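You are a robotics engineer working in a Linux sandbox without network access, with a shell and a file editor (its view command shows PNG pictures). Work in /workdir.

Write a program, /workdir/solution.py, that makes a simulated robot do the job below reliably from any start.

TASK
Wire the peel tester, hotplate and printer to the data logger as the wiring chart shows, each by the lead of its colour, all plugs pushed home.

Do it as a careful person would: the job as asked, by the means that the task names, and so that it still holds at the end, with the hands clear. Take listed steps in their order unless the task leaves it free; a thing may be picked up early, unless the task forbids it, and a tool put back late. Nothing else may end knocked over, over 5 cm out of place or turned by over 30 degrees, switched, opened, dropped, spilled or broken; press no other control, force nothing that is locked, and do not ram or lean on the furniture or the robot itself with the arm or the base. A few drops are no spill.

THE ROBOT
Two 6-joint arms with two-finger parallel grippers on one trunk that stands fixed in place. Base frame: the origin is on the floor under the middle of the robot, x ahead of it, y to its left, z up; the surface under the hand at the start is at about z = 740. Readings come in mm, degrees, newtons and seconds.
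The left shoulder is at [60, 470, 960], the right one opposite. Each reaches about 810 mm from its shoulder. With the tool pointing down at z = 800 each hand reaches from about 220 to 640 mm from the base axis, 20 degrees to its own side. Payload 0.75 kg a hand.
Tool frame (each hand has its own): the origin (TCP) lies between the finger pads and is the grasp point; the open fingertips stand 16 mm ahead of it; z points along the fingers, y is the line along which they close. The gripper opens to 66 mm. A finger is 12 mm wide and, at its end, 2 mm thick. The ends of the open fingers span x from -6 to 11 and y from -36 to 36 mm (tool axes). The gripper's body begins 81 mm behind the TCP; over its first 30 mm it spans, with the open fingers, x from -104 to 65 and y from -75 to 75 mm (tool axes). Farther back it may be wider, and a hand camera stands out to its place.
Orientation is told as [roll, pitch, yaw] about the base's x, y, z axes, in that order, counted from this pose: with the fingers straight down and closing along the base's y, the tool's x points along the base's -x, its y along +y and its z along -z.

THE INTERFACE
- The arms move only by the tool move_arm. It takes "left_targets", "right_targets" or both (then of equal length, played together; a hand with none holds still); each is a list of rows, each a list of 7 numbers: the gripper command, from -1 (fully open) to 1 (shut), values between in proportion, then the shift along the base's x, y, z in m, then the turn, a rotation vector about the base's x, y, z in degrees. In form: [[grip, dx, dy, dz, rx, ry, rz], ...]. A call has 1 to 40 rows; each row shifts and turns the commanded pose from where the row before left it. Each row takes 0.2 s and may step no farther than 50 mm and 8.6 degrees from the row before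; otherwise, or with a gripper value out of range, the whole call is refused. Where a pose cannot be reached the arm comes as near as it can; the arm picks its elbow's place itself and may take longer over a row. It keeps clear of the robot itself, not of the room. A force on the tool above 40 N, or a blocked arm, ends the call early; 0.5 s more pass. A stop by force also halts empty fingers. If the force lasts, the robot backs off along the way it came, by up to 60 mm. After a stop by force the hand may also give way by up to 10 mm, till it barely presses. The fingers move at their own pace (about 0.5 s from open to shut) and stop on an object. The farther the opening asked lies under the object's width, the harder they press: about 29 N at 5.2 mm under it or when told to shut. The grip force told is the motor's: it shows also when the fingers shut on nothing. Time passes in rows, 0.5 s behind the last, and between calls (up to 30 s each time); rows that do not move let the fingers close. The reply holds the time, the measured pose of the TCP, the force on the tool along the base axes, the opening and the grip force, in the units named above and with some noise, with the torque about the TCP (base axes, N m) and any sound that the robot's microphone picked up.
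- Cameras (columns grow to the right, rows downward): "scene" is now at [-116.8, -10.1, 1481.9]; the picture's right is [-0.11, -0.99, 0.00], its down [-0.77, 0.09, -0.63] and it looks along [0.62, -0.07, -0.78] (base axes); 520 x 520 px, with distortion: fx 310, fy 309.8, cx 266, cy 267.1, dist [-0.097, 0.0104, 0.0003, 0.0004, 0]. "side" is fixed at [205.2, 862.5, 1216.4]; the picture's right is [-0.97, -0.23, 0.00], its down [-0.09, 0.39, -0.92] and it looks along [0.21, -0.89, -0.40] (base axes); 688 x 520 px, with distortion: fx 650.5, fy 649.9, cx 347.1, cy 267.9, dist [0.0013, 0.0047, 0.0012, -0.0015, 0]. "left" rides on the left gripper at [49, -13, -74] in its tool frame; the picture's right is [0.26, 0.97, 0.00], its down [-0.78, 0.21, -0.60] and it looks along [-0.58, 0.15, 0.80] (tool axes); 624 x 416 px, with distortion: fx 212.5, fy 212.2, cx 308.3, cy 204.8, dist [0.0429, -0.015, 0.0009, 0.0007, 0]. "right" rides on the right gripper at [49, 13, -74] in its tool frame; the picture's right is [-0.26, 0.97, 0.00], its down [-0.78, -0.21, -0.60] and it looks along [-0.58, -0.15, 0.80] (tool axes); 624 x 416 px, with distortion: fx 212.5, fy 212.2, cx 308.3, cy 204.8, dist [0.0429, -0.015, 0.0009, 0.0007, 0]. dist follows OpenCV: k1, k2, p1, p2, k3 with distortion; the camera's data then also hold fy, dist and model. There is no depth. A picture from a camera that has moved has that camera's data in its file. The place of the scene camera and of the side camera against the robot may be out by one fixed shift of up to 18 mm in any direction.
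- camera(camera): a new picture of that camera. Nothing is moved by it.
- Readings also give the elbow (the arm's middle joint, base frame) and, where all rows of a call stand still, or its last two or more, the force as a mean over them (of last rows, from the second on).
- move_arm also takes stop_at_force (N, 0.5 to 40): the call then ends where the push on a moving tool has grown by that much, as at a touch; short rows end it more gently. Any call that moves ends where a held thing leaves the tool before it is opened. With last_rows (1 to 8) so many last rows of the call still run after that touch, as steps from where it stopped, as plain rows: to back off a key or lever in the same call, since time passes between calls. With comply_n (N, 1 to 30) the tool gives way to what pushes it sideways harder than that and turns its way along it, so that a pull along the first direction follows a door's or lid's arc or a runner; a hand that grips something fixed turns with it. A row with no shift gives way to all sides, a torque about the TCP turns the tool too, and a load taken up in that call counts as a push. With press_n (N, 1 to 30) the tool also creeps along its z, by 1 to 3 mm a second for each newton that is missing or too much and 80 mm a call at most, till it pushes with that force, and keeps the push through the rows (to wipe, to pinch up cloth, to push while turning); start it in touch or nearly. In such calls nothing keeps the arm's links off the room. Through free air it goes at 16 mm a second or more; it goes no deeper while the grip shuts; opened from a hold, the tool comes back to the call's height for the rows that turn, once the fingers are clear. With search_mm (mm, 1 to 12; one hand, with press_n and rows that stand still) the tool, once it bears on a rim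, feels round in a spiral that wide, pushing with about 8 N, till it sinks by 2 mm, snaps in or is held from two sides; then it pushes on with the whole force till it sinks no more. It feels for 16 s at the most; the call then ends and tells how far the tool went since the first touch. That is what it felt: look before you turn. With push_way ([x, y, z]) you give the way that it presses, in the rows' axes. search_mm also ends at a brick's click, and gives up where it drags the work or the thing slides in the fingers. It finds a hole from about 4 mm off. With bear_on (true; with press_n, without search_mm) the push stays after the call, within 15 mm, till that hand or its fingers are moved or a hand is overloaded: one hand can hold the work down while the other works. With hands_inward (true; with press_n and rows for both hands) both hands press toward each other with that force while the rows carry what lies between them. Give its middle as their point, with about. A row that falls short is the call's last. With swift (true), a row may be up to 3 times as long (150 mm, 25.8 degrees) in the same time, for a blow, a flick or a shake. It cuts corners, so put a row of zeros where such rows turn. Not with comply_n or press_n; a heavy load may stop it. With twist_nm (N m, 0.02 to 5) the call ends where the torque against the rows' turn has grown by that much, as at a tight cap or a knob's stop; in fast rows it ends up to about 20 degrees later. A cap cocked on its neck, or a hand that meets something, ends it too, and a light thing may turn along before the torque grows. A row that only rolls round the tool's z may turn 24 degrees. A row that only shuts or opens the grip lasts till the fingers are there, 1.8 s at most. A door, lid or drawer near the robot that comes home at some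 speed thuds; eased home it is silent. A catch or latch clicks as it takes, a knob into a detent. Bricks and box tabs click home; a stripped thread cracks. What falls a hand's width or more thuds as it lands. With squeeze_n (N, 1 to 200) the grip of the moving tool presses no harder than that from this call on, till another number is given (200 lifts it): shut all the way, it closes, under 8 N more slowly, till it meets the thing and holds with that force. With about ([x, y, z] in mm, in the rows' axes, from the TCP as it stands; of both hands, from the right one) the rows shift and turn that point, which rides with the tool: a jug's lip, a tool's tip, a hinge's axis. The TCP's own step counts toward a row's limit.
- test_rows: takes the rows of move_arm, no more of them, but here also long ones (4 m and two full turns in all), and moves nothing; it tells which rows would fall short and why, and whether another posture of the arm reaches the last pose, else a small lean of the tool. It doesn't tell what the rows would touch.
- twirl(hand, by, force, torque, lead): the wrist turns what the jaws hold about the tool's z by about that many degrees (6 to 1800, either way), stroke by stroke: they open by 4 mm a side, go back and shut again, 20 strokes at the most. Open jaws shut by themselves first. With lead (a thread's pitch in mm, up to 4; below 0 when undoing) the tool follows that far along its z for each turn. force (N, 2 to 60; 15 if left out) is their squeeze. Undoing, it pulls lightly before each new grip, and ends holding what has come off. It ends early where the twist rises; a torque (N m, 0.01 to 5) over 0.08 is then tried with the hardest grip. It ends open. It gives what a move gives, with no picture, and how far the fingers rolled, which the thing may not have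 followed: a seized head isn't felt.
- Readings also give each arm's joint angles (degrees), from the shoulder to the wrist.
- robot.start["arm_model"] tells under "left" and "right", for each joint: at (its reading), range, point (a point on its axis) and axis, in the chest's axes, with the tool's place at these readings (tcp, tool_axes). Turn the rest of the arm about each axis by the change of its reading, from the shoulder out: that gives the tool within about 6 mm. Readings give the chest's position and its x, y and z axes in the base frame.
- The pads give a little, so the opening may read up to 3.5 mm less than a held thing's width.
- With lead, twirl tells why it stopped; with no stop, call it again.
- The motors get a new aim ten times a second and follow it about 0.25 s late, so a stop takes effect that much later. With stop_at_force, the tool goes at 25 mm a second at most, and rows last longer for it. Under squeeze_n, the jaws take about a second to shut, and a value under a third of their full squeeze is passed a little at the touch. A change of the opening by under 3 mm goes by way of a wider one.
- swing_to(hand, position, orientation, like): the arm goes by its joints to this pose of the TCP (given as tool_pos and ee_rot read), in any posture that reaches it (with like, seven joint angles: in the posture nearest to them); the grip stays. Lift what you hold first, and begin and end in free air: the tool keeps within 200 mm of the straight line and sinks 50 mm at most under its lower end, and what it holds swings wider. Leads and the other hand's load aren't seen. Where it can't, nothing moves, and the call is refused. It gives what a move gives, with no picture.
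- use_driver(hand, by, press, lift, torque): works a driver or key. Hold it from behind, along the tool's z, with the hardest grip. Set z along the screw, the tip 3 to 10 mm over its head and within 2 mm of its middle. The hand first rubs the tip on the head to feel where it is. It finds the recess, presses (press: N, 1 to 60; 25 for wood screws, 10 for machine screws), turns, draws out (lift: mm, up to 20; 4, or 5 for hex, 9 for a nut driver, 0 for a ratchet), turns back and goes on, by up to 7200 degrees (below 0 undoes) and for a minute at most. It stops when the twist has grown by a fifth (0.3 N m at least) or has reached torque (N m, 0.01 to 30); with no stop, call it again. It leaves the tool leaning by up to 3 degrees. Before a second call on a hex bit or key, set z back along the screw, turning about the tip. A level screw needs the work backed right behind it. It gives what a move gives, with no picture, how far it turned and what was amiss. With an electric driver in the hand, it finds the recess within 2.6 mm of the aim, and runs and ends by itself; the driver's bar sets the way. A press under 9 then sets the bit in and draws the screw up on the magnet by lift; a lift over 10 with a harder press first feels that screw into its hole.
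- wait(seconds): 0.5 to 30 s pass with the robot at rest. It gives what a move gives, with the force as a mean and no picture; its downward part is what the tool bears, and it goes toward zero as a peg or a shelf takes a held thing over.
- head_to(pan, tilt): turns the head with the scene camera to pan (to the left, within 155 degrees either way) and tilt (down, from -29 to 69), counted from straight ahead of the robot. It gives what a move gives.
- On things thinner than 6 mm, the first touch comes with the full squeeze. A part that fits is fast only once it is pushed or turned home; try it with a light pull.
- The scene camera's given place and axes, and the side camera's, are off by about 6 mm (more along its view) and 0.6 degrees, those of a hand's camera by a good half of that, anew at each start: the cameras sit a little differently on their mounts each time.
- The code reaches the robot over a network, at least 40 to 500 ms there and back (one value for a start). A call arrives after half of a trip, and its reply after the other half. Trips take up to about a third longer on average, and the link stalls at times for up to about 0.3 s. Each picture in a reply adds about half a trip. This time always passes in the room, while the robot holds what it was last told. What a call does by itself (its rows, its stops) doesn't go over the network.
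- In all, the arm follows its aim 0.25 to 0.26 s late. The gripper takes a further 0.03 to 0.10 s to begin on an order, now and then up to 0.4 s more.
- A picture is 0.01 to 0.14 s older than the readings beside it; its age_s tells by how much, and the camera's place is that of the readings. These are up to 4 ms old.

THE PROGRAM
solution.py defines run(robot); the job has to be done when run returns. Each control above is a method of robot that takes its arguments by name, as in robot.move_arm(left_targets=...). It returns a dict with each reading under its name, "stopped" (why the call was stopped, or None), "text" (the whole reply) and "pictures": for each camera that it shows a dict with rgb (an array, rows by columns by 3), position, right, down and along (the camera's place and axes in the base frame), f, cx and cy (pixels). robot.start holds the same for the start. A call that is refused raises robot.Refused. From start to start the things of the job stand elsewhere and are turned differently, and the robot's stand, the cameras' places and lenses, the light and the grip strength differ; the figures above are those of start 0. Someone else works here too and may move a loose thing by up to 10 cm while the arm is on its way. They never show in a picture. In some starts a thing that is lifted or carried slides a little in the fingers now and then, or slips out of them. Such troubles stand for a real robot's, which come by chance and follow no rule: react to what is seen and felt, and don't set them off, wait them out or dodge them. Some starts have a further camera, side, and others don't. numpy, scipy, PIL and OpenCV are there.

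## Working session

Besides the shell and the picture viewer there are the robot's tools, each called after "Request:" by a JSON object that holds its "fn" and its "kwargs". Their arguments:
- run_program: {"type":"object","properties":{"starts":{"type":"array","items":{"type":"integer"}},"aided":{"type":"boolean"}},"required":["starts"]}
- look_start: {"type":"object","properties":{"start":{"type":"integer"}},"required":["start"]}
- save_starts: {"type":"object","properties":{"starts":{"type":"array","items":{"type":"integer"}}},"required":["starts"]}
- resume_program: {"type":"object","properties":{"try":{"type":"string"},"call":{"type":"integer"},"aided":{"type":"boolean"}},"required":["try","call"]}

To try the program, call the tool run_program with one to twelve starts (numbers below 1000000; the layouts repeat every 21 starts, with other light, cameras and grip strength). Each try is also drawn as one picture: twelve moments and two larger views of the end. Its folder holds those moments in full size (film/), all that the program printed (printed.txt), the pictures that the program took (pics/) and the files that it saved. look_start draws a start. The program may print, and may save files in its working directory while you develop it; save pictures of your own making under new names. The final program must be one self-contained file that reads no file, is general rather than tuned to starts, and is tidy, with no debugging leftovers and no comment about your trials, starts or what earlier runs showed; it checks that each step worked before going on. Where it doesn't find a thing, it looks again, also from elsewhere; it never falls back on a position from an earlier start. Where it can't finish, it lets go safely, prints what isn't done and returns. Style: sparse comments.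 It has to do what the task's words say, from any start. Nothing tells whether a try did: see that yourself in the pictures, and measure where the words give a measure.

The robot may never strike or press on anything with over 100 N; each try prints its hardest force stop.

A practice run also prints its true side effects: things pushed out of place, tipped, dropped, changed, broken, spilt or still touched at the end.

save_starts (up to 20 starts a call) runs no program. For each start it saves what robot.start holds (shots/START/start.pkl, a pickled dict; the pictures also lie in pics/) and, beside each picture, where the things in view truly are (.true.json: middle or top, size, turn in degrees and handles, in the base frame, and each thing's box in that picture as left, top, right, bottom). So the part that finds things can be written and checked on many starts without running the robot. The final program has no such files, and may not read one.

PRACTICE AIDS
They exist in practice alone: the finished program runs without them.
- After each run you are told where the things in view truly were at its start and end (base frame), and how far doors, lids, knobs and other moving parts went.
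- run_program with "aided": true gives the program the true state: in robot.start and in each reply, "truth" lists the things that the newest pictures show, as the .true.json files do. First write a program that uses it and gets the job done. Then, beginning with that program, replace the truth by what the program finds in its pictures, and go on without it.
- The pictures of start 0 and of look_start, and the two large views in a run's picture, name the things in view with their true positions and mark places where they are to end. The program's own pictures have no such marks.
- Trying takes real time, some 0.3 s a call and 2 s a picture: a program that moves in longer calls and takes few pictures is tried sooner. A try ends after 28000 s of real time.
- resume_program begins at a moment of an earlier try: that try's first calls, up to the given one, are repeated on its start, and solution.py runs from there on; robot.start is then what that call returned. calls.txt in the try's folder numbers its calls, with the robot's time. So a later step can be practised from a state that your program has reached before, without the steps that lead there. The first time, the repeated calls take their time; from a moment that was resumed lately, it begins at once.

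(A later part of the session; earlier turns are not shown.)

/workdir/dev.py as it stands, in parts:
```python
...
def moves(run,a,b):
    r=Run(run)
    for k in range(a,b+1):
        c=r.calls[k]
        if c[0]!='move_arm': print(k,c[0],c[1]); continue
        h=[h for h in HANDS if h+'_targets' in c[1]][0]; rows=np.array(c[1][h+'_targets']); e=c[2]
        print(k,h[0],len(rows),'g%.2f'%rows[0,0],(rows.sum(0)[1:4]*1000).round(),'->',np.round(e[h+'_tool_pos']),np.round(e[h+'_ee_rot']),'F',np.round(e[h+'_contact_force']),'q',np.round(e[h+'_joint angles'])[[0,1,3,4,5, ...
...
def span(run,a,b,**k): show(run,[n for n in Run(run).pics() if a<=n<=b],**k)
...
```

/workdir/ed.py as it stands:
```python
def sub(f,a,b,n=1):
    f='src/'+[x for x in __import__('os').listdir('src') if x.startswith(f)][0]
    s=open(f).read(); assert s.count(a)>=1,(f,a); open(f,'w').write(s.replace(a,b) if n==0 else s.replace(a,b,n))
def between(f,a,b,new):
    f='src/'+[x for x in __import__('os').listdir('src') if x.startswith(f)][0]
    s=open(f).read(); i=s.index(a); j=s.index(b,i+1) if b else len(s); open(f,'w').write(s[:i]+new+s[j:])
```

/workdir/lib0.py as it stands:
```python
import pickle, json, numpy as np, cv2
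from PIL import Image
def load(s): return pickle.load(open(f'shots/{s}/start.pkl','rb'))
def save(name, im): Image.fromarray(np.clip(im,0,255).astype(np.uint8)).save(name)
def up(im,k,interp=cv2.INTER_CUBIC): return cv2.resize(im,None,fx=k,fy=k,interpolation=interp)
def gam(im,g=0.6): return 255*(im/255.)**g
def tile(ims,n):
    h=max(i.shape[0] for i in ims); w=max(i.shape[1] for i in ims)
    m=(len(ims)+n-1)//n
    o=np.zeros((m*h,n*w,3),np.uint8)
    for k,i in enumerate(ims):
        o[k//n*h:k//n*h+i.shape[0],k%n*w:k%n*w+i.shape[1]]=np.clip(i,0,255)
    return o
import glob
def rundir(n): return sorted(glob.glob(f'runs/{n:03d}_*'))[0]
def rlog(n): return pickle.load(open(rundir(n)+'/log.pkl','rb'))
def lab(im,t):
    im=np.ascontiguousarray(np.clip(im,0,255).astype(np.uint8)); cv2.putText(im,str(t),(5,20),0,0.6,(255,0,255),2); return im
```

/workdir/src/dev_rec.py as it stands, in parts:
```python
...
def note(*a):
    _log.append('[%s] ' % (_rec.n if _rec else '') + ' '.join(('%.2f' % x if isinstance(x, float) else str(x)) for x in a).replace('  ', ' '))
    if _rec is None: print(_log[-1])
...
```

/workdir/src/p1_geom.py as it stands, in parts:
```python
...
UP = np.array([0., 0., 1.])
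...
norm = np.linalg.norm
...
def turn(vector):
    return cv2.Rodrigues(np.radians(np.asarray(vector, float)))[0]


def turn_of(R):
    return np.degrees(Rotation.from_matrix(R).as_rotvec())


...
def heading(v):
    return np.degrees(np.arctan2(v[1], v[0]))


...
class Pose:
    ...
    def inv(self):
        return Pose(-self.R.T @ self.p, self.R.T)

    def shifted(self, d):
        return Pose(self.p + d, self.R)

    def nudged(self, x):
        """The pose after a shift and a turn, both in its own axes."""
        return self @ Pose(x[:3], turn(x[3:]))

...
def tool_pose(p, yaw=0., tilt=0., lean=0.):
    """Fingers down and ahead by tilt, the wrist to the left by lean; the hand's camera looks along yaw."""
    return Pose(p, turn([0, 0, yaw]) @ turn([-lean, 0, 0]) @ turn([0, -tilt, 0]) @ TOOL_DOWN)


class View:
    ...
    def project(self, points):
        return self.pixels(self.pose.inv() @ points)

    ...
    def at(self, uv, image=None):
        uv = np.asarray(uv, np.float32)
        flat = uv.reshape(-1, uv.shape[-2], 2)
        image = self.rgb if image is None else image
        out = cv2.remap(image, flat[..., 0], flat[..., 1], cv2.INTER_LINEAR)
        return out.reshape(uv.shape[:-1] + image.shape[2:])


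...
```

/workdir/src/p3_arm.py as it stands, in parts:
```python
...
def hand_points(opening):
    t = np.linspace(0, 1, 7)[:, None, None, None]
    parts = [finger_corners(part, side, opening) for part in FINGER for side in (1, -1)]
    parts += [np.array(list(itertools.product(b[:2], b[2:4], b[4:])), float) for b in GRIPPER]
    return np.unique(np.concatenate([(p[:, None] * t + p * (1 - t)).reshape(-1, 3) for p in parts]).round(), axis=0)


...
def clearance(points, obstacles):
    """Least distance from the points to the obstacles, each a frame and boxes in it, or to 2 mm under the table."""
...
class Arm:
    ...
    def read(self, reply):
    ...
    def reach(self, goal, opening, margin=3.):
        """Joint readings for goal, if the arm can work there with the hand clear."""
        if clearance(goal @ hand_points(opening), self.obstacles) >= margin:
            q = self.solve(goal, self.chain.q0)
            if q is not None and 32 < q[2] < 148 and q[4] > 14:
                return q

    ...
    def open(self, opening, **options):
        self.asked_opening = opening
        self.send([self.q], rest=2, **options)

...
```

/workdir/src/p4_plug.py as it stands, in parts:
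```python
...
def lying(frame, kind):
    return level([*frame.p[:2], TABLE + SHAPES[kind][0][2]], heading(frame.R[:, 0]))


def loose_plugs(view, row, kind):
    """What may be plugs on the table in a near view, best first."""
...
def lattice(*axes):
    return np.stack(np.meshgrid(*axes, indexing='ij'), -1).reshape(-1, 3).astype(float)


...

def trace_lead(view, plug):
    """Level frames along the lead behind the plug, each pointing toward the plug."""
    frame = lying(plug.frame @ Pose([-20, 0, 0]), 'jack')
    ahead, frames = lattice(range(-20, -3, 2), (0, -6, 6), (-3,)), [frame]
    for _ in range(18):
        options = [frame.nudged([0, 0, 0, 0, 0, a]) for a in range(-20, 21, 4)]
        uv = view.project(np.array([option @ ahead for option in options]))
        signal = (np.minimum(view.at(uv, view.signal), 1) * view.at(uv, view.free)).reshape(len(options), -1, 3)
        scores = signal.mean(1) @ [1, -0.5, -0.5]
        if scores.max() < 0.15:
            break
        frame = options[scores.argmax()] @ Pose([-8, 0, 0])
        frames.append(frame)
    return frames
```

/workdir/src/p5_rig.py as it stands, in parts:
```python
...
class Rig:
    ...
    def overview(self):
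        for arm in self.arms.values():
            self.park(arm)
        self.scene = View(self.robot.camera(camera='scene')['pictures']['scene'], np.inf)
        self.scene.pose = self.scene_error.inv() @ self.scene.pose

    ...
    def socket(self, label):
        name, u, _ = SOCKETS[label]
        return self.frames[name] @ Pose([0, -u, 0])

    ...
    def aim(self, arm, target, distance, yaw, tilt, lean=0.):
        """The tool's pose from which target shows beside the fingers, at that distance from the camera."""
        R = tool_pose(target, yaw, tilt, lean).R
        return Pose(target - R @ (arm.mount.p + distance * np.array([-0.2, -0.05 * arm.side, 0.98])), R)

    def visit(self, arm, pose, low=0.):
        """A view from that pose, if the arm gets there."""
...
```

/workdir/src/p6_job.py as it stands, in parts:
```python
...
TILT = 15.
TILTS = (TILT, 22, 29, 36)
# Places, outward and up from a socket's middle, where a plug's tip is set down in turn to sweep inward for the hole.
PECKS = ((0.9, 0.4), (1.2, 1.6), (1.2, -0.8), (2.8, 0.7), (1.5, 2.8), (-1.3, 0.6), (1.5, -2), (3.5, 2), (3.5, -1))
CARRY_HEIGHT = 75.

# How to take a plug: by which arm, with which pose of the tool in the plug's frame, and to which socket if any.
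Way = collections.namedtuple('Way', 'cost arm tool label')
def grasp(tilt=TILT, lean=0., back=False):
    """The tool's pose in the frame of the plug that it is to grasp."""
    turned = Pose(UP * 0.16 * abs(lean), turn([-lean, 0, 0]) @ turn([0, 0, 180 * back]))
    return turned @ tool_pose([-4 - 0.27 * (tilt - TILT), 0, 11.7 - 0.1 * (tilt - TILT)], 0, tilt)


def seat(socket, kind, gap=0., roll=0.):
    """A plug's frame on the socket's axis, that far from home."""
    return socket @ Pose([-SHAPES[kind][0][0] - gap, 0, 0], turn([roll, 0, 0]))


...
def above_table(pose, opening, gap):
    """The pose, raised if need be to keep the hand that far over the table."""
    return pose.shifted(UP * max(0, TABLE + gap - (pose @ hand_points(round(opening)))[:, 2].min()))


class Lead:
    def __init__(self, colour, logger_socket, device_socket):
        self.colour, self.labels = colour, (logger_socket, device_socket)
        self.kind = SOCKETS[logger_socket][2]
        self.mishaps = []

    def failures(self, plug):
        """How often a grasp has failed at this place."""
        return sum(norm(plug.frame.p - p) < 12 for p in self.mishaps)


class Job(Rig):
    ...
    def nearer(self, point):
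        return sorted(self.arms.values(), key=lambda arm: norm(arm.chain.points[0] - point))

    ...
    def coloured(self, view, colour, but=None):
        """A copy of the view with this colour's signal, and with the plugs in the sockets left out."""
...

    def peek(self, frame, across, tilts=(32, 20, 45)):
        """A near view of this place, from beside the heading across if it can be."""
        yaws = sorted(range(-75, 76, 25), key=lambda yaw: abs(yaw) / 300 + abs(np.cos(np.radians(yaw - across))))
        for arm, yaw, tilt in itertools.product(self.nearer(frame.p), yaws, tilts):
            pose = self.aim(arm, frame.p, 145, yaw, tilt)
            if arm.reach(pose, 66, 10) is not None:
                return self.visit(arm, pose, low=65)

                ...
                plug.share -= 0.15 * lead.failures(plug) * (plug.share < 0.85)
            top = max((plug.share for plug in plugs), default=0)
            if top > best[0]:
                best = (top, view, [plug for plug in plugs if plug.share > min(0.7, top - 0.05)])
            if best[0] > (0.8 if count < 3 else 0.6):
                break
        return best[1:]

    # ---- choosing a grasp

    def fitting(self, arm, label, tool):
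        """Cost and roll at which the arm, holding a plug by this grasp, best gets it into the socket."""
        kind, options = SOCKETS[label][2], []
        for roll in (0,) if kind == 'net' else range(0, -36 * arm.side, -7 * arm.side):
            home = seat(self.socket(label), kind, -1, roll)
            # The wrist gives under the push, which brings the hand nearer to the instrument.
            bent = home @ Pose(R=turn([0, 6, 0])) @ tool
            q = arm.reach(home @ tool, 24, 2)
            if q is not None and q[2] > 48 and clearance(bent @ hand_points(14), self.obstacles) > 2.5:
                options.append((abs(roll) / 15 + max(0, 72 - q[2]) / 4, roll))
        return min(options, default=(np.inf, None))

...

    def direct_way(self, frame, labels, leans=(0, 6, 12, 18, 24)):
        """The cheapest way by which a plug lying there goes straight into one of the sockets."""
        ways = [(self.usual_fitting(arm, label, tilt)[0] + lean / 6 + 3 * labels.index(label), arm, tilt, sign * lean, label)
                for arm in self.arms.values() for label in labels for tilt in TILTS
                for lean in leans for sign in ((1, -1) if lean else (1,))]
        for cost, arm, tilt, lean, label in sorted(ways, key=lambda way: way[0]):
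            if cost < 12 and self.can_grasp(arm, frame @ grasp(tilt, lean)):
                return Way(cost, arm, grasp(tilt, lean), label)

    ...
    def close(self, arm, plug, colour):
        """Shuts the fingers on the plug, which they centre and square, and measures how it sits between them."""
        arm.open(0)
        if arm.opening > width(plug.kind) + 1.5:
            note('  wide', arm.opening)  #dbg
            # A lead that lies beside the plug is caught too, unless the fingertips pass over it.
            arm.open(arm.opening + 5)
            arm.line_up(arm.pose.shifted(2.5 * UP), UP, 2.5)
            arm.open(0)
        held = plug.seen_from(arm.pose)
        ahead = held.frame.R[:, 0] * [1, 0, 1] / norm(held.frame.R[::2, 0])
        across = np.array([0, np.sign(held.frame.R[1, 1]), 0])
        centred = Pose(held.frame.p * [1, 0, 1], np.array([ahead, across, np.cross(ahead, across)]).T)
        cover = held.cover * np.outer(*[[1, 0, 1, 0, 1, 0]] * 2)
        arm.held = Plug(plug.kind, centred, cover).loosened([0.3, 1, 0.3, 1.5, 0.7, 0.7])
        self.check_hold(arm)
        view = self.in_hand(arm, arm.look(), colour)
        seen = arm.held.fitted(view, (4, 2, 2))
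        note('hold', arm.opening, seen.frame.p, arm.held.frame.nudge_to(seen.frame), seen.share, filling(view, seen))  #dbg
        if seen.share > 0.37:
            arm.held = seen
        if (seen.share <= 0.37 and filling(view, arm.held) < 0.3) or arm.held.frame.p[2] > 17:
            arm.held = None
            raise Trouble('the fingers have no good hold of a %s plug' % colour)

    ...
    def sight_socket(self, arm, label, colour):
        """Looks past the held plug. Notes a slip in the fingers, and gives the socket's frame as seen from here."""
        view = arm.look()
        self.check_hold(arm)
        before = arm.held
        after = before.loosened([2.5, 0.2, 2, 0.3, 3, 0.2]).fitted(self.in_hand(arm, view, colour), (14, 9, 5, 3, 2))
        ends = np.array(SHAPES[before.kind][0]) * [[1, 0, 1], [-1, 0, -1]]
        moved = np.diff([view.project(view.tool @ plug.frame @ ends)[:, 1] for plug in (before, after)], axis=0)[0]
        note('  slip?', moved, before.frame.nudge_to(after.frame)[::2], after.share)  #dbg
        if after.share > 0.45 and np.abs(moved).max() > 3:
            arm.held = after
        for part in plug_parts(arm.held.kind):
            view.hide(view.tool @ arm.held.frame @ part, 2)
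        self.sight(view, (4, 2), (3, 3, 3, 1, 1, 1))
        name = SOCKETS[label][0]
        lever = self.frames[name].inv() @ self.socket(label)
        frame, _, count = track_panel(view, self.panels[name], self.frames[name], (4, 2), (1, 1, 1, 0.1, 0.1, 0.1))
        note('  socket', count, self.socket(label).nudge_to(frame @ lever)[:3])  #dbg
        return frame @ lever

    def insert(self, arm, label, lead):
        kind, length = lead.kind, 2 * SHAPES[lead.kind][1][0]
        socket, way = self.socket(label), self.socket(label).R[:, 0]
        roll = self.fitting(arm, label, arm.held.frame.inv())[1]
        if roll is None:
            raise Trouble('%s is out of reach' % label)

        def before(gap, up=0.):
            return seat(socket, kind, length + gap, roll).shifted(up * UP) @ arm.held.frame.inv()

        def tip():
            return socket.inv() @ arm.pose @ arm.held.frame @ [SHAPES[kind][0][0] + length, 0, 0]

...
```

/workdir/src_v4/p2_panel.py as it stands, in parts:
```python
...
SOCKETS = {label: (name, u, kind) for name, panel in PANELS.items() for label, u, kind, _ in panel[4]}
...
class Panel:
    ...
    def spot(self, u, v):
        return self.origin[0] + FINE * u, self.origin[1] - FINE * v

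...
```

View /workdir/v/a.png

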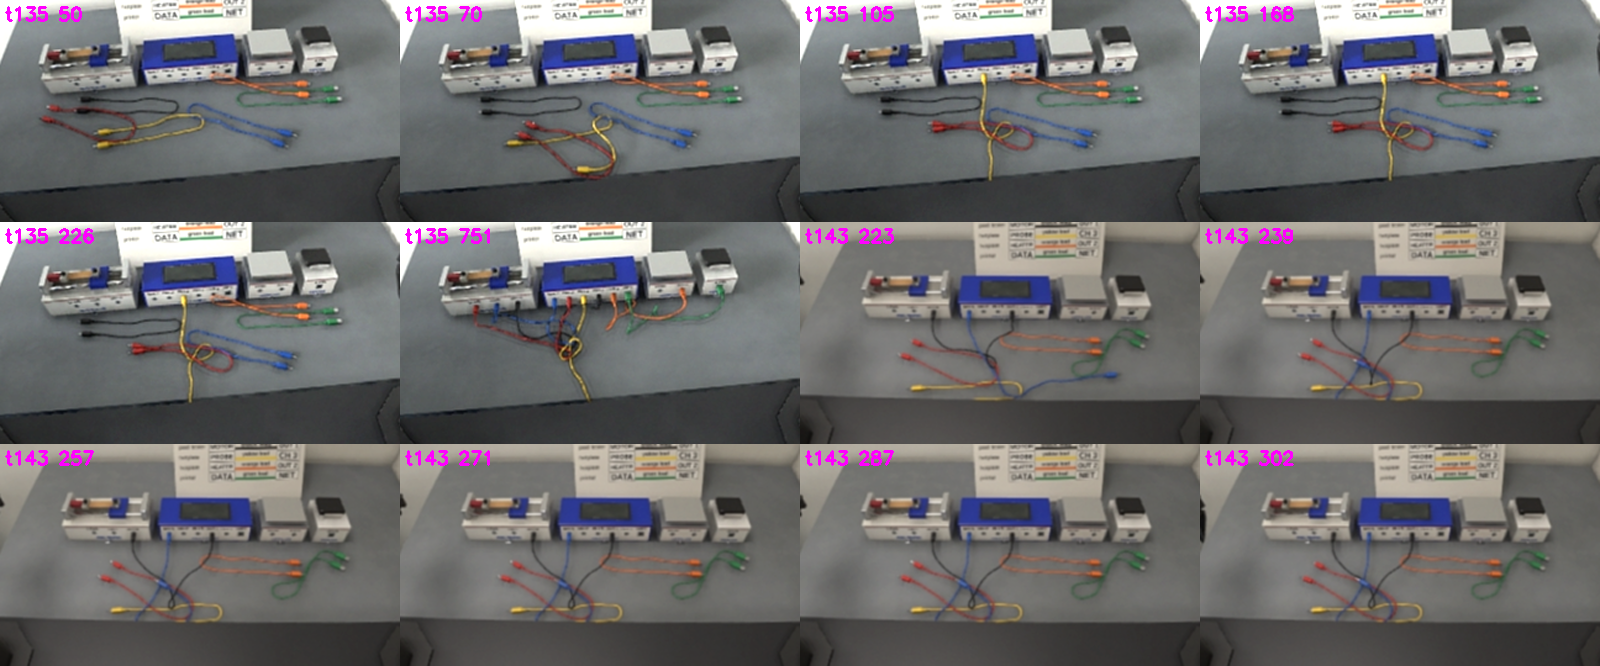

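```bash
cd /workdir && ./lg 024_start129 | awk -F'[][]' '$2>=309 && $2<=362' | cut -c1-170; python3 -c "
exec(open('dev.py').read())
moves('024_start129',354,362)
span('024_start129',309,366,cols=4,size=(400,267))
"
```

```text
[309] checkpoint black ['OUT 1', 'MOTOR']
[313] plugs [487. 165. 747.] [([522.3, 64.6, 746.4], [ -3., -7., -98.], 0.55)), ([481.6, 115.8, 747.9], [ 4., -4., -87.], 0.5)), ([463.2, 130. , 746.1], [ -1., -2., 131.]
[315] plugs [491. 179. 747.] [([489.3, 178.5, 748. ], [ 4., -1., 85.], 0.53)), ([475.4, 182. , 751.5], [ 8., -10., 75.], 0.49)), ([451.8, 94.4, 745.7], [ 4., 0., -98.], 0
[317] plugs [471. 165. 747.] [([491.7, 176.9, 746.4], [ 1., -1., 78.], 0.61)), ([477.4, 154.7, 746.5], [ -2., -0., -119.], 0.6)), ([478.5, 184.2, 749.4], [ 2., -0., 63.],
[317] way left MOTOR [491.7 176.87 746.38] [ 0. -15. 0.]
[319] above [490.85 174.52 744.62] [ 2.74 -1.5 0.04] 0.36 0.80
[319] TROUBLE no black plug lies there now
[321] checkpoint black ['OUT 1', 'MOTOR']
[326] plugs [487. 165. 747.] [([494.6, 175.8, 745.6], [-2., -0., 67.], 0.75)), ([533.4, 261.7, 746.6], [-1., -2., 84.], 0.59)), ([514.6, 59.6, 747.2], [ -1., -2., 164.], 
[328] plugs [491. 179. 747.] [([490.4, 178.1, 747. ], [ 1., -1., 82.], 0.56)), ([478.4, 180.2, 748. ], [ 5., -0., 64.], 0.46))]
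[330] plugs [471. 165. 747.] [([478.3, 183.3, 747. ], [-1., 1., 67.], 0.63)), ([490.5, 177.2, 746.7], [ 0., -1., 81.], 0.55))]
[330] way left MOTOR [478.29 183.32 746.97] [ 0. -15. 0.]
[332] above [476.74 180.84 744.09] [ 0.92 -0.64 0.01] 0.91 0.97
[334] above [476.91 180.28 743.82] [ 1.15 -0.81 0.01] 0.84 1.00
[334] room 280 [0. 0.63] 7 0.50
[336] drag [ 5. 3. 2. 3. 4. 5. 6. 8. 9. 9. 10. 11. 16. 32.]
[341] down [-0.25 -0.74 -2.29] 20.00 0.00 [ 0. -0.7 1.2]
[342] pinch 2 -1.00 0.00
[342] TROUBLE the fingers missed the black lead
[344] checkpoint black ['OUT 1', 'MOTOR']
[348] plugs [489. 173. 747.] [([496.1, 176. , 745.2], [ 0., 1., 67.], 1), ([472.7, 182. , 745.1], [ 0., -1., 72.], 0.97))]
[348] way left MOTOR [496.1 175.98 745.21] [ 0. -15. 0.]
[350] above [494.14 176.37 745.93] [ 1.78 -0.1 0. ] 0.73 0.64
[350] room 600 [0.22 0.05] 2 7
[352] drag [ 8. 1. 2. 3. 4. 7. 9. 10. 12. 13. 10. 25. 32. 27. 29. 33. 31. 29.]
[357] down [-0.33 2.12 -1.27] 20.00 0.00 [ 1. -0.2 1.6]
[358] pinch 1 0.00 4.90
[359] put down [272.73 -18.3 747.5 ] 90.00 False
[360] TROUBLE the left arm was stopped: stopped in row 13 (left hand): the held thing left the tool; the commanded pose is n
[362] checkpoint black ['OUT 1', 'MOTOR']
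354 camera {'camera': 'left'}
355 l 4 g0.39 [ -2.  -2. -25.] -> [480. 156. 774.] [  -4.   -6. -108.] F [ 1. -1.  0.] q [ 34.  49.  69.   7.  64. -77.] 20.0  
356 l 6 g0.39 [  2.  -0. -11.] -> [479. 154. 764.] [  -3.   -6. -108.] F [-1. -0.  2.] q [ 35.  50.  69.   7.  62. -77.] 20.0  
357 l 6 g0.39 [ 2.  1. -1.] -> [481. 153. 764.] [  -3.   -6. -108.] F [ 1. -0.  2.] q [ 35.  50.  69.   7.  62. -77.] 20.0  
358 l 2 g1.00 [0. 0. 0.] -> [481. 153. 764.] [  -3.   -6. -108.] F [ 1. -1.  4.] q [ 34.  50.  69.   7.  63. -77.] 4.9  
359 l 10 g1.00 [ -8. -45.  63.] -> [469. 117. 804.] [  -3.   -5. -108.] F [ 1.  0. -4.] q [ 38.  49.  62.   6.  70. -72.] 4.9  
360 l 13 g1.00 [-203. -151.   -8.] -> [280. -36. 821.] [ -3.  -2. -91.] F [ 2. -2. -1.] q [ 65.  48.  60.   4.  71. -27.] 0.0 thud  row 13 (left hand): the held thing left the tool; the commanded pose is now the
361 l 2 g0.67 [0. 0. 0.] -> [280. -36. 821.] [ -3.  -2. -91.] F [ 0. -2. -1.] q [ 65.  48.  60.   4.  71. -27.] 11.2  
362 l 4 g0.67 [-0. -1. 60.] -> [278. -35. 869.] [ -3.  -2. -92.] F [ 0. -2. -3.] q [ 65.  45.  56.   4.  78. -27.] 11.2  
```

View /workdir/v/a.png

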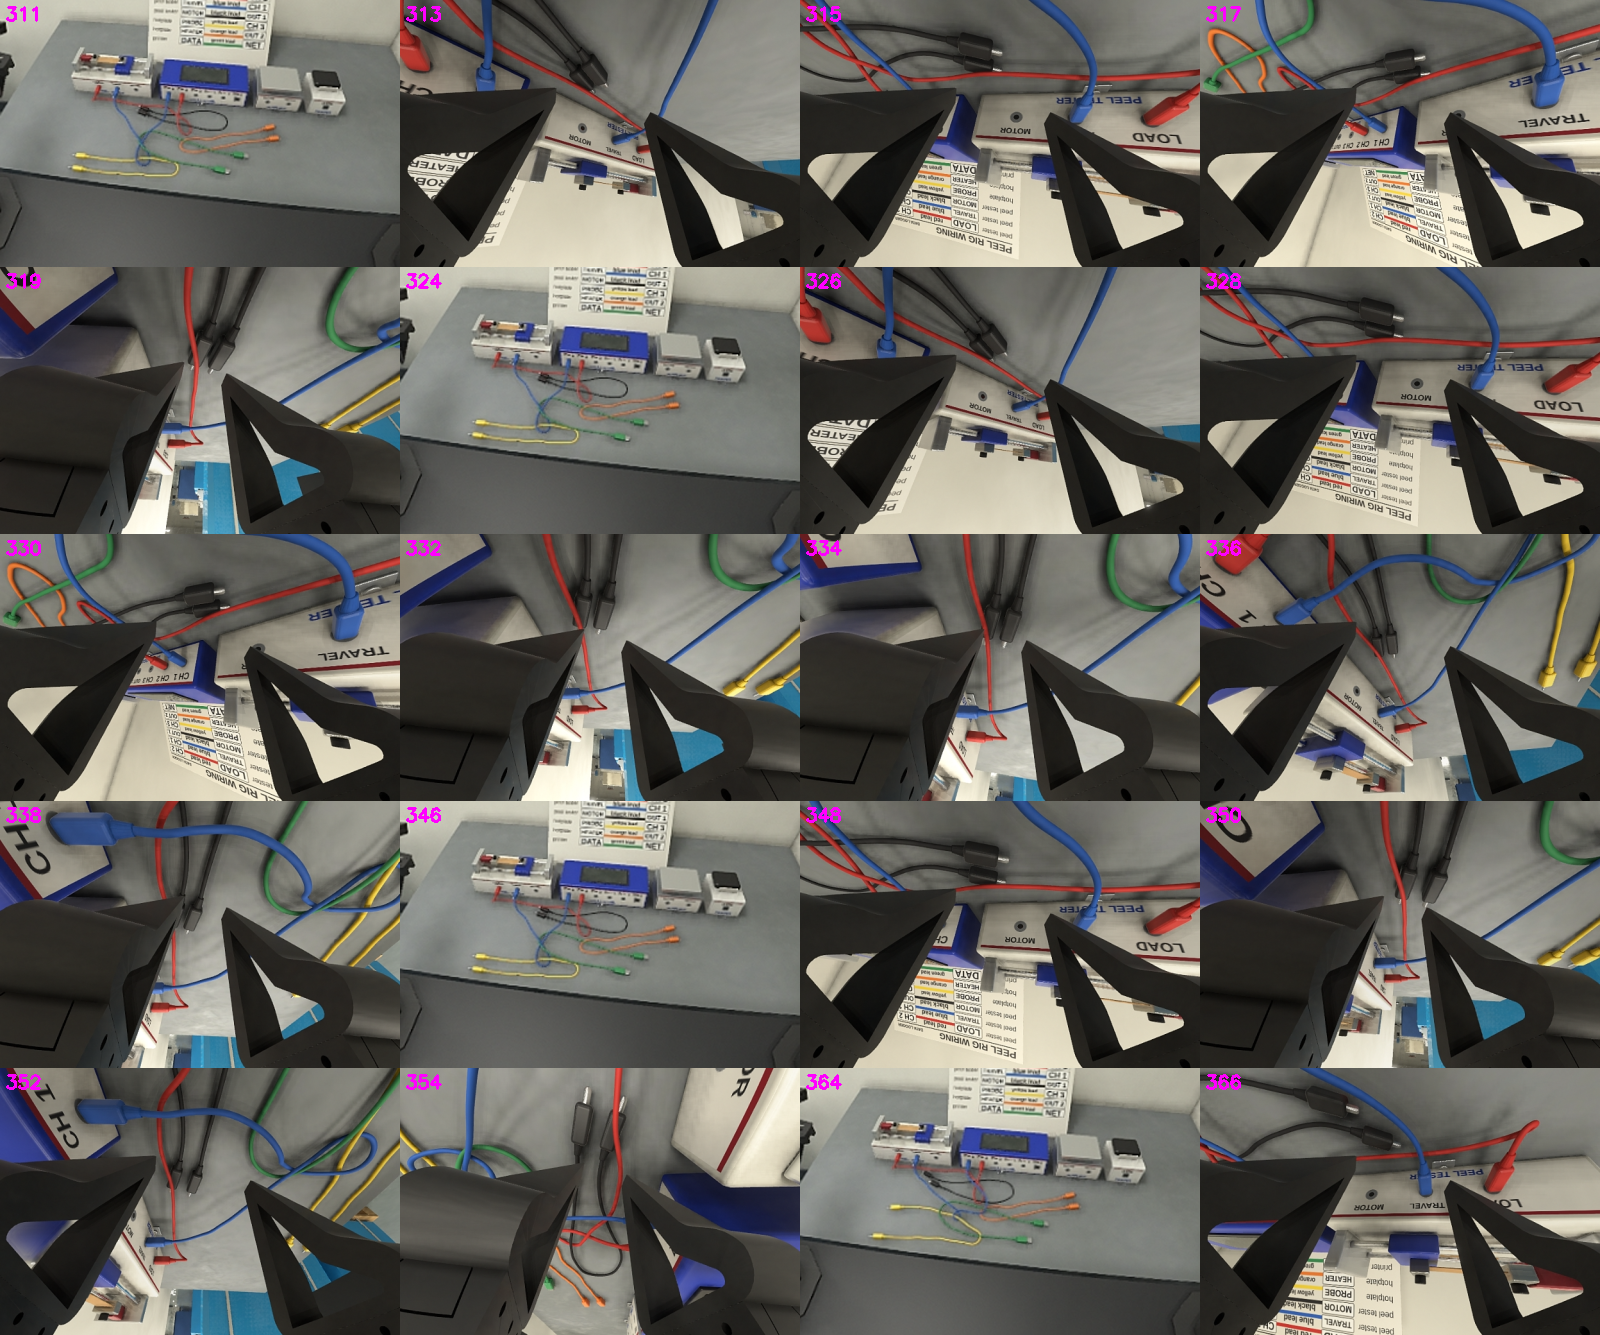

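```bash
cd /workdir && cp -r src src_v5 && cat > edit9.py <<'EOF'
from ed import *
sub('p6','TILTS = (TILT, 22, 29, 36)','TILTS = (TILT, 22, 29, 36, 43)')
sub('p6','CARRY_HEIGHT = 75.\n','CARRY_HEIGHT = 75.\nFINGERTIP = np.array([3.5, 0, 15.5])\n')
sub('p6',"    return turned @ tool_pose([-4 - 0.27 * (tilt - TILT), 0, 11.7 - 0.1 * (tilt - TILT)], 0, tilt)",
"    return turned @ tool_pose([-3.4, 0, 4.5 * np.sin(np.radians(tilt)) - 5.4], 0, tilt) @ Pose(-FINGERTIP)")
sub('p6',"        self.mishaps = []\n","        self.mishaps, self.laid, self.hauls = [], [], 0\n")
between('p6','    def peek(','    # ---- choosing a grasp','''    def peek(self, frame, across, tilts=(32, 20, 45, 5)):
        """A near view of this place, from beside the heading across if it can be."""
        yaws = sorted(range(-75, 76, 25), key=lambda yaw: abs(yaw) / 300 + abs(np.cos(np.radians(yaw - across))))
        poses = ((arm, self.aim(arm, frame.p, distance, yaw, tilt))
                 for distance, arm, yaw, tilt in itertools.product((145, 180, 215), self.nearer(frame.p), yaws, tilts))
        for arm, pose in itertools.islice((way for way in poses if way[0].reach(way[1], 66, 10) is not None), 3):
            view = self.visit(arm, pose, low=65)
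            if view:
                return view

    def best_sight(self, lead, looks):
        """Looks at these places until plugs of the lead show well. Gives how well, the view and the plugs."""
        best = (0.35, None, [])
        for count, (frame, across) in enumerate(looks, 1):
            view = self.peek(frame, across)
            if view is None:
                continue
            plugs = loose_plugs(self.coloured(view, lead.colour), self.row, lead.kind)
            note('plugs', frame.p.round(), [(p.frame.p.round(1), turn_of(p.frame.R).round(), round(p.share, 2)) for p in plugs])  #dbg
            for plug in plugs:
                plug.share -= 0.15 * lead.failures(plug) * (plug.share < 0.85)
            top = max((plug.share for plug in plugs), default=0)
            if top > best[0]:
                best = (top, view, [plug for plug in plugs if plug.share > min(0.7, top - 0.05)])
            if best[0] > (0.8 if count < 3 else 0.6):
                break
        return best

    def find_plugs(self, lead):
        """A view with loose plugs of the lead. Looks where the head sees some, then over the table's edge, then all over."""
        self.overview()
        hints = [frame for _, frame in self.hints(lead, 4)]
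        hints = [spot for spot in lead.laid if all(norm(spot.p - hint.p) > 25 for hint in hints)] + hints
        hints.sort(key=lambda hint: all(norm(spot.p - hint.p) > 25 for spot in lead.laid))
        best = self.best_sight(lead, [(hint, heading(hint.R[:, 0]) + angle) for angle in (0, 65) for hint in hints])
        if best[0] < 0.6 and self.haul(lead):
            return self.find_plugs(lead)
        if best[0] < 0.6:
            places = [self.row @ Pose([x, y, 0]) for k, y in enumerate(range(-480, 481, 160)) for x in (-70, -170, -270)[::(-1) ** k]]
            best = max(best, self.best_sight(lead, [(lying(place, lead.kind), 90) for place in places]), key=lambda b: b[0])
        return best[1:]

''')
between('p6','    def fitting(','    def direct_way(','''    def fitting(self, arm, label, tool, spare=0.):
        """Cost and roll at which the arm, holding a plug by this grasp, best gets it into the socket."""
        kind, options = SOCKETS[label][2], []
        for roll in (0,) if kind == 'net' else range(0, -36 * arm.side, -7 * arm.side):
            home = seat(self.socket(label), kind, -1, roll)
            # The wrist gives under the push, which brings the hand nearer to the instrument.
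            bent = home @ Pose(R=turn([0, 6, 0])) @ tool
            q = arm.reach(home @ tool, 24, 1 + spare)
            if q is not None and q[2] > 45 + spare and clearance(bent @ hand_points(14), self.obstacles) > 1 + spare:
                options.append((abs(roll) / 15 + max(0, 72 - q[2]) / 4, roll))
        return min(options, default=(np.inf, None))

    def usual_fitting(self, arm, label, tilt):
        if (arm.hand, label, tilt) not in self.fittings:
            cost, roll = self.fitting(arm, label, grasp(tilt), 3)
            self.fittings[arm.hand, label, tilt] = (cost + abs(tilt - TILT) / 7, roll)
        return self.fittings[arm.hand, label, tilt]

    @staticmethod
    def can_grasp(arm, pose, margin=2.5):
        return all(arm.reach(*way) is not None for way in (
            (above_table(pose, 16, 0), 16, min(margin, 1.5)), (above_table(pose, 26, 1), 26, margin),
            (pose.shifted(35 * UP), 30, margin + 1.5)))

''')
sub('p6',"arm.held.frame.p[2] > 17:","(arm.held.frame.inv() @ FINGERTIP)[2] > 1.2:")
sub('p6',"if after.share > 0.45 and np.abs(moved).max() > 3:","if after.share > np.clip(before.share, 0.25, 0.45) and np.abs(moved).max() > 3:")
sub('p6',"        roll = self.fitting(arm, label, arm.held.frame.inv())[1]\n","        rolls = (self.fitting(arm, label, arm.held.frame.inv(), spare)[1] for spare in (1.5, 0))\n        roll = next((roll for roll in rolls if roll is not None), None)\n")
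sub('p4_',"def trace_lead(view, plug):\n    \"\"\"Level frames along the lead behind the plug, each pointing toward the plug.\"\"\"\n    frame = lying(plug.frame @ Pose([-20, 0, 0]), 'jack')\n    ahead, frames = lattice(range(-20, -3, 2), (0, -6, 6), (-3,)), [frame]\n    for _ in range(18):\n        options = [frame.nudged([0, 0, 0, 0, 0, a]) for a in range(-20, 21, 4)]\n        uv = view.project(np.array([option @ ahead for option in options]))\n        signal = (np.minimum(view.at(uv, view.signal), 1) * view.at(uv, view.free)).reshape(len(options), -1, 3)\n        scores = signal.mean(1) @ [1, -0.5, -0.5]\n        if scores.max() < 0.15:\n            break\n        frame = options[scores.argmax()] @ Pose([-8, 0, 0])\n        frames.append(frame)\n    return frames",
'''def best_strand(view, frames):
    """The frame behind which a lead shows best, if there is one."""
    behind = lattice(range(-20, -3, 2), (0, -6, 6), (-3,))
    uv = view.project(np.array([frame @ behind for frame in frames]))
    signal = (np.minimum(view.at(uv, view.signal), 1) * view.at(uv, view.free)).reshape(len(frames), -1, 3)
    scores = signal.mean(1) @ [1, -0.5, -0.5]
    return frames[scores.argmax()] if scores.max() > 0.15 else None


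def trace_lead(view, start):
    """Level frames along the lead behind start, each pointing toward it."""
    frames = [lying(start, 'jack')]
    for _ in range(18):
        frame = best_strand(view, [frames[-1].nudged([0, 0, 0, 0, 0, a]) for a in range(-20, 21, 4)])
        if frame is None:
            break
        frames.append(frame @ Pose([-8, 0, 0]))
    return frames''')
EOF
python3 edit9.py; ls shots/0 shots/0/pics; python3 - <<'EOF'
import json
d=json.load(open('/workdir/shots/17/pics/000_scene.true.json')) if __import__('os').path.exists('/workdir/shots/17/pics/000_scene.true.json') else None
print(str(d)[:1500])
EOF
cat lib0.py | head -30
```

```text
shots/0:
pics
start.pkl

shots/0/pics:
000_left.json
000_left.png
000_left.true.json
000_right.json
000_right.png
000_right.true.json
000_scene.json
000_scene.png
000_scene.true.json
000_side.json
000_side.png
000_side.true.json
{'time_s': 0.0, 'things': [{'name': 'red lead', 'centre': [351.0, 217.0, 743.0], 'corners': [[288.0, 136.0, 742.0], [338.0, 117.0, 746.0], [416.0, 325.0, 746.0], [379.0, 339.0, 746.0]], 'top_z': 746.0, 'box': [159, 264, 225, 297]}, {'name': 'red plug', 'centre': [388.0, 362.0, 746.0], 'size': [12.0, 12.0, 52.0], 'yaw': -21.0, 'tilt': 90, 'foot_top_z': [740.0, 752.0], 'box': [147, 269, 160, 275]}, {'name': 'red plug', 'centre': [425.0, 347.0, 746.0], 'size': [12.0, 12.0, 52.0], 'yaw': -21.0, 'tilt': 90, 'foot_top_z': [740.0, 752.0], 'box': [153, 260, 166, 266]}, {'name': 'blue lead', 'centre': [313.0, -273.0, 742.0], 'corners': [[292.0, -161.0, 742.0], [297.0, -400.0, 746.0], [337.0, -399.0, 746.0], [322.0, -156.0, 742.0]], 'top_z': 746.0, 'box': [306, 274, 382, 292]}, {'name': 'blue plug', 'centre': [298.0, -424.0, 746.0], 'size': [12.0, 12.0, 52.0], 'yaw': -178.0, 'tilt': 90, 'foot_top_z':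 [740.0, 752.0], 'box': [382, 281, 395, 287]}, {'name': 'blue plug', 'centre': [338.0, -423.0, 746.0], 'size': [12.0, 12.0, 52.0], 'yaw': -178.0, 'tilt': 90, 'foot_top_z': [740.0, 752.0], 'box': [377, 271, 391, 276]}, {'name': 'black lead', 'centre': [355.0, 90.0, 742.0], 'corners': [[298.0, -10.0, 742.0], [325.0, -22.0, 742.0], [418.0, 201.0, 746.0], [381.0, 215.0, 746.0]], 'top_z': 746.0, 'box': [196, 262, 268, 292]}, {'name': 'black plug', 'centre': [388.0, 236.0, 746.0], 'size': [13.0, 13.0, 48.0], 'yaw': -21.0, 'tilt': 90, 'foot_top_z': [740.0, 753.0], 'box': [184, 267, 196, 273]}, {'n
import pickle, json, numpy as np, cv2
from PIL import Image
def load(s): return pickle.load(open(f'shots/{s}/start.pkl','rb'))
def save(name, im): Image.fromarray(np.clip(im,0,255).astype(np.uint8)).save(name)
def up(im,k,interp=cv2.INTER_CUBIC): return cv2.resize(im,None,fx=k,fy=k,interpolation=interp)
def gam(im,g=0.6): return 255*(im/255.)**g
def tile(ims,n):
    h=max(i.shape[0] for i in ims); w=max(i.shape[1] for i in ims)
    m=(len(ims)+n-1)//n
    o=np.zeros((m*h,n*w,3),np.uint8)
    for k,i in enumerate(ims):
        o[k//n*h:k//n*h+i.shape[0],k%n*w:k%n*w+i.shape[1]]=np.clip(i,0,255)
    return o
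import glob
def rundir(n): return sorted(glob.glob(f'runs/{n:03d}_*'))[0]
def rlog(n): return pickle.load(open(rundir(n)+'/log.pkl','rb'))
def lab(im,t):
    im=np.ascontiguousarray(np.clip(im,0,255).astype(np.uint8)); cv2.putText(im,str(t),(5,20),0,0.6,(255,0,255),2); return im
```

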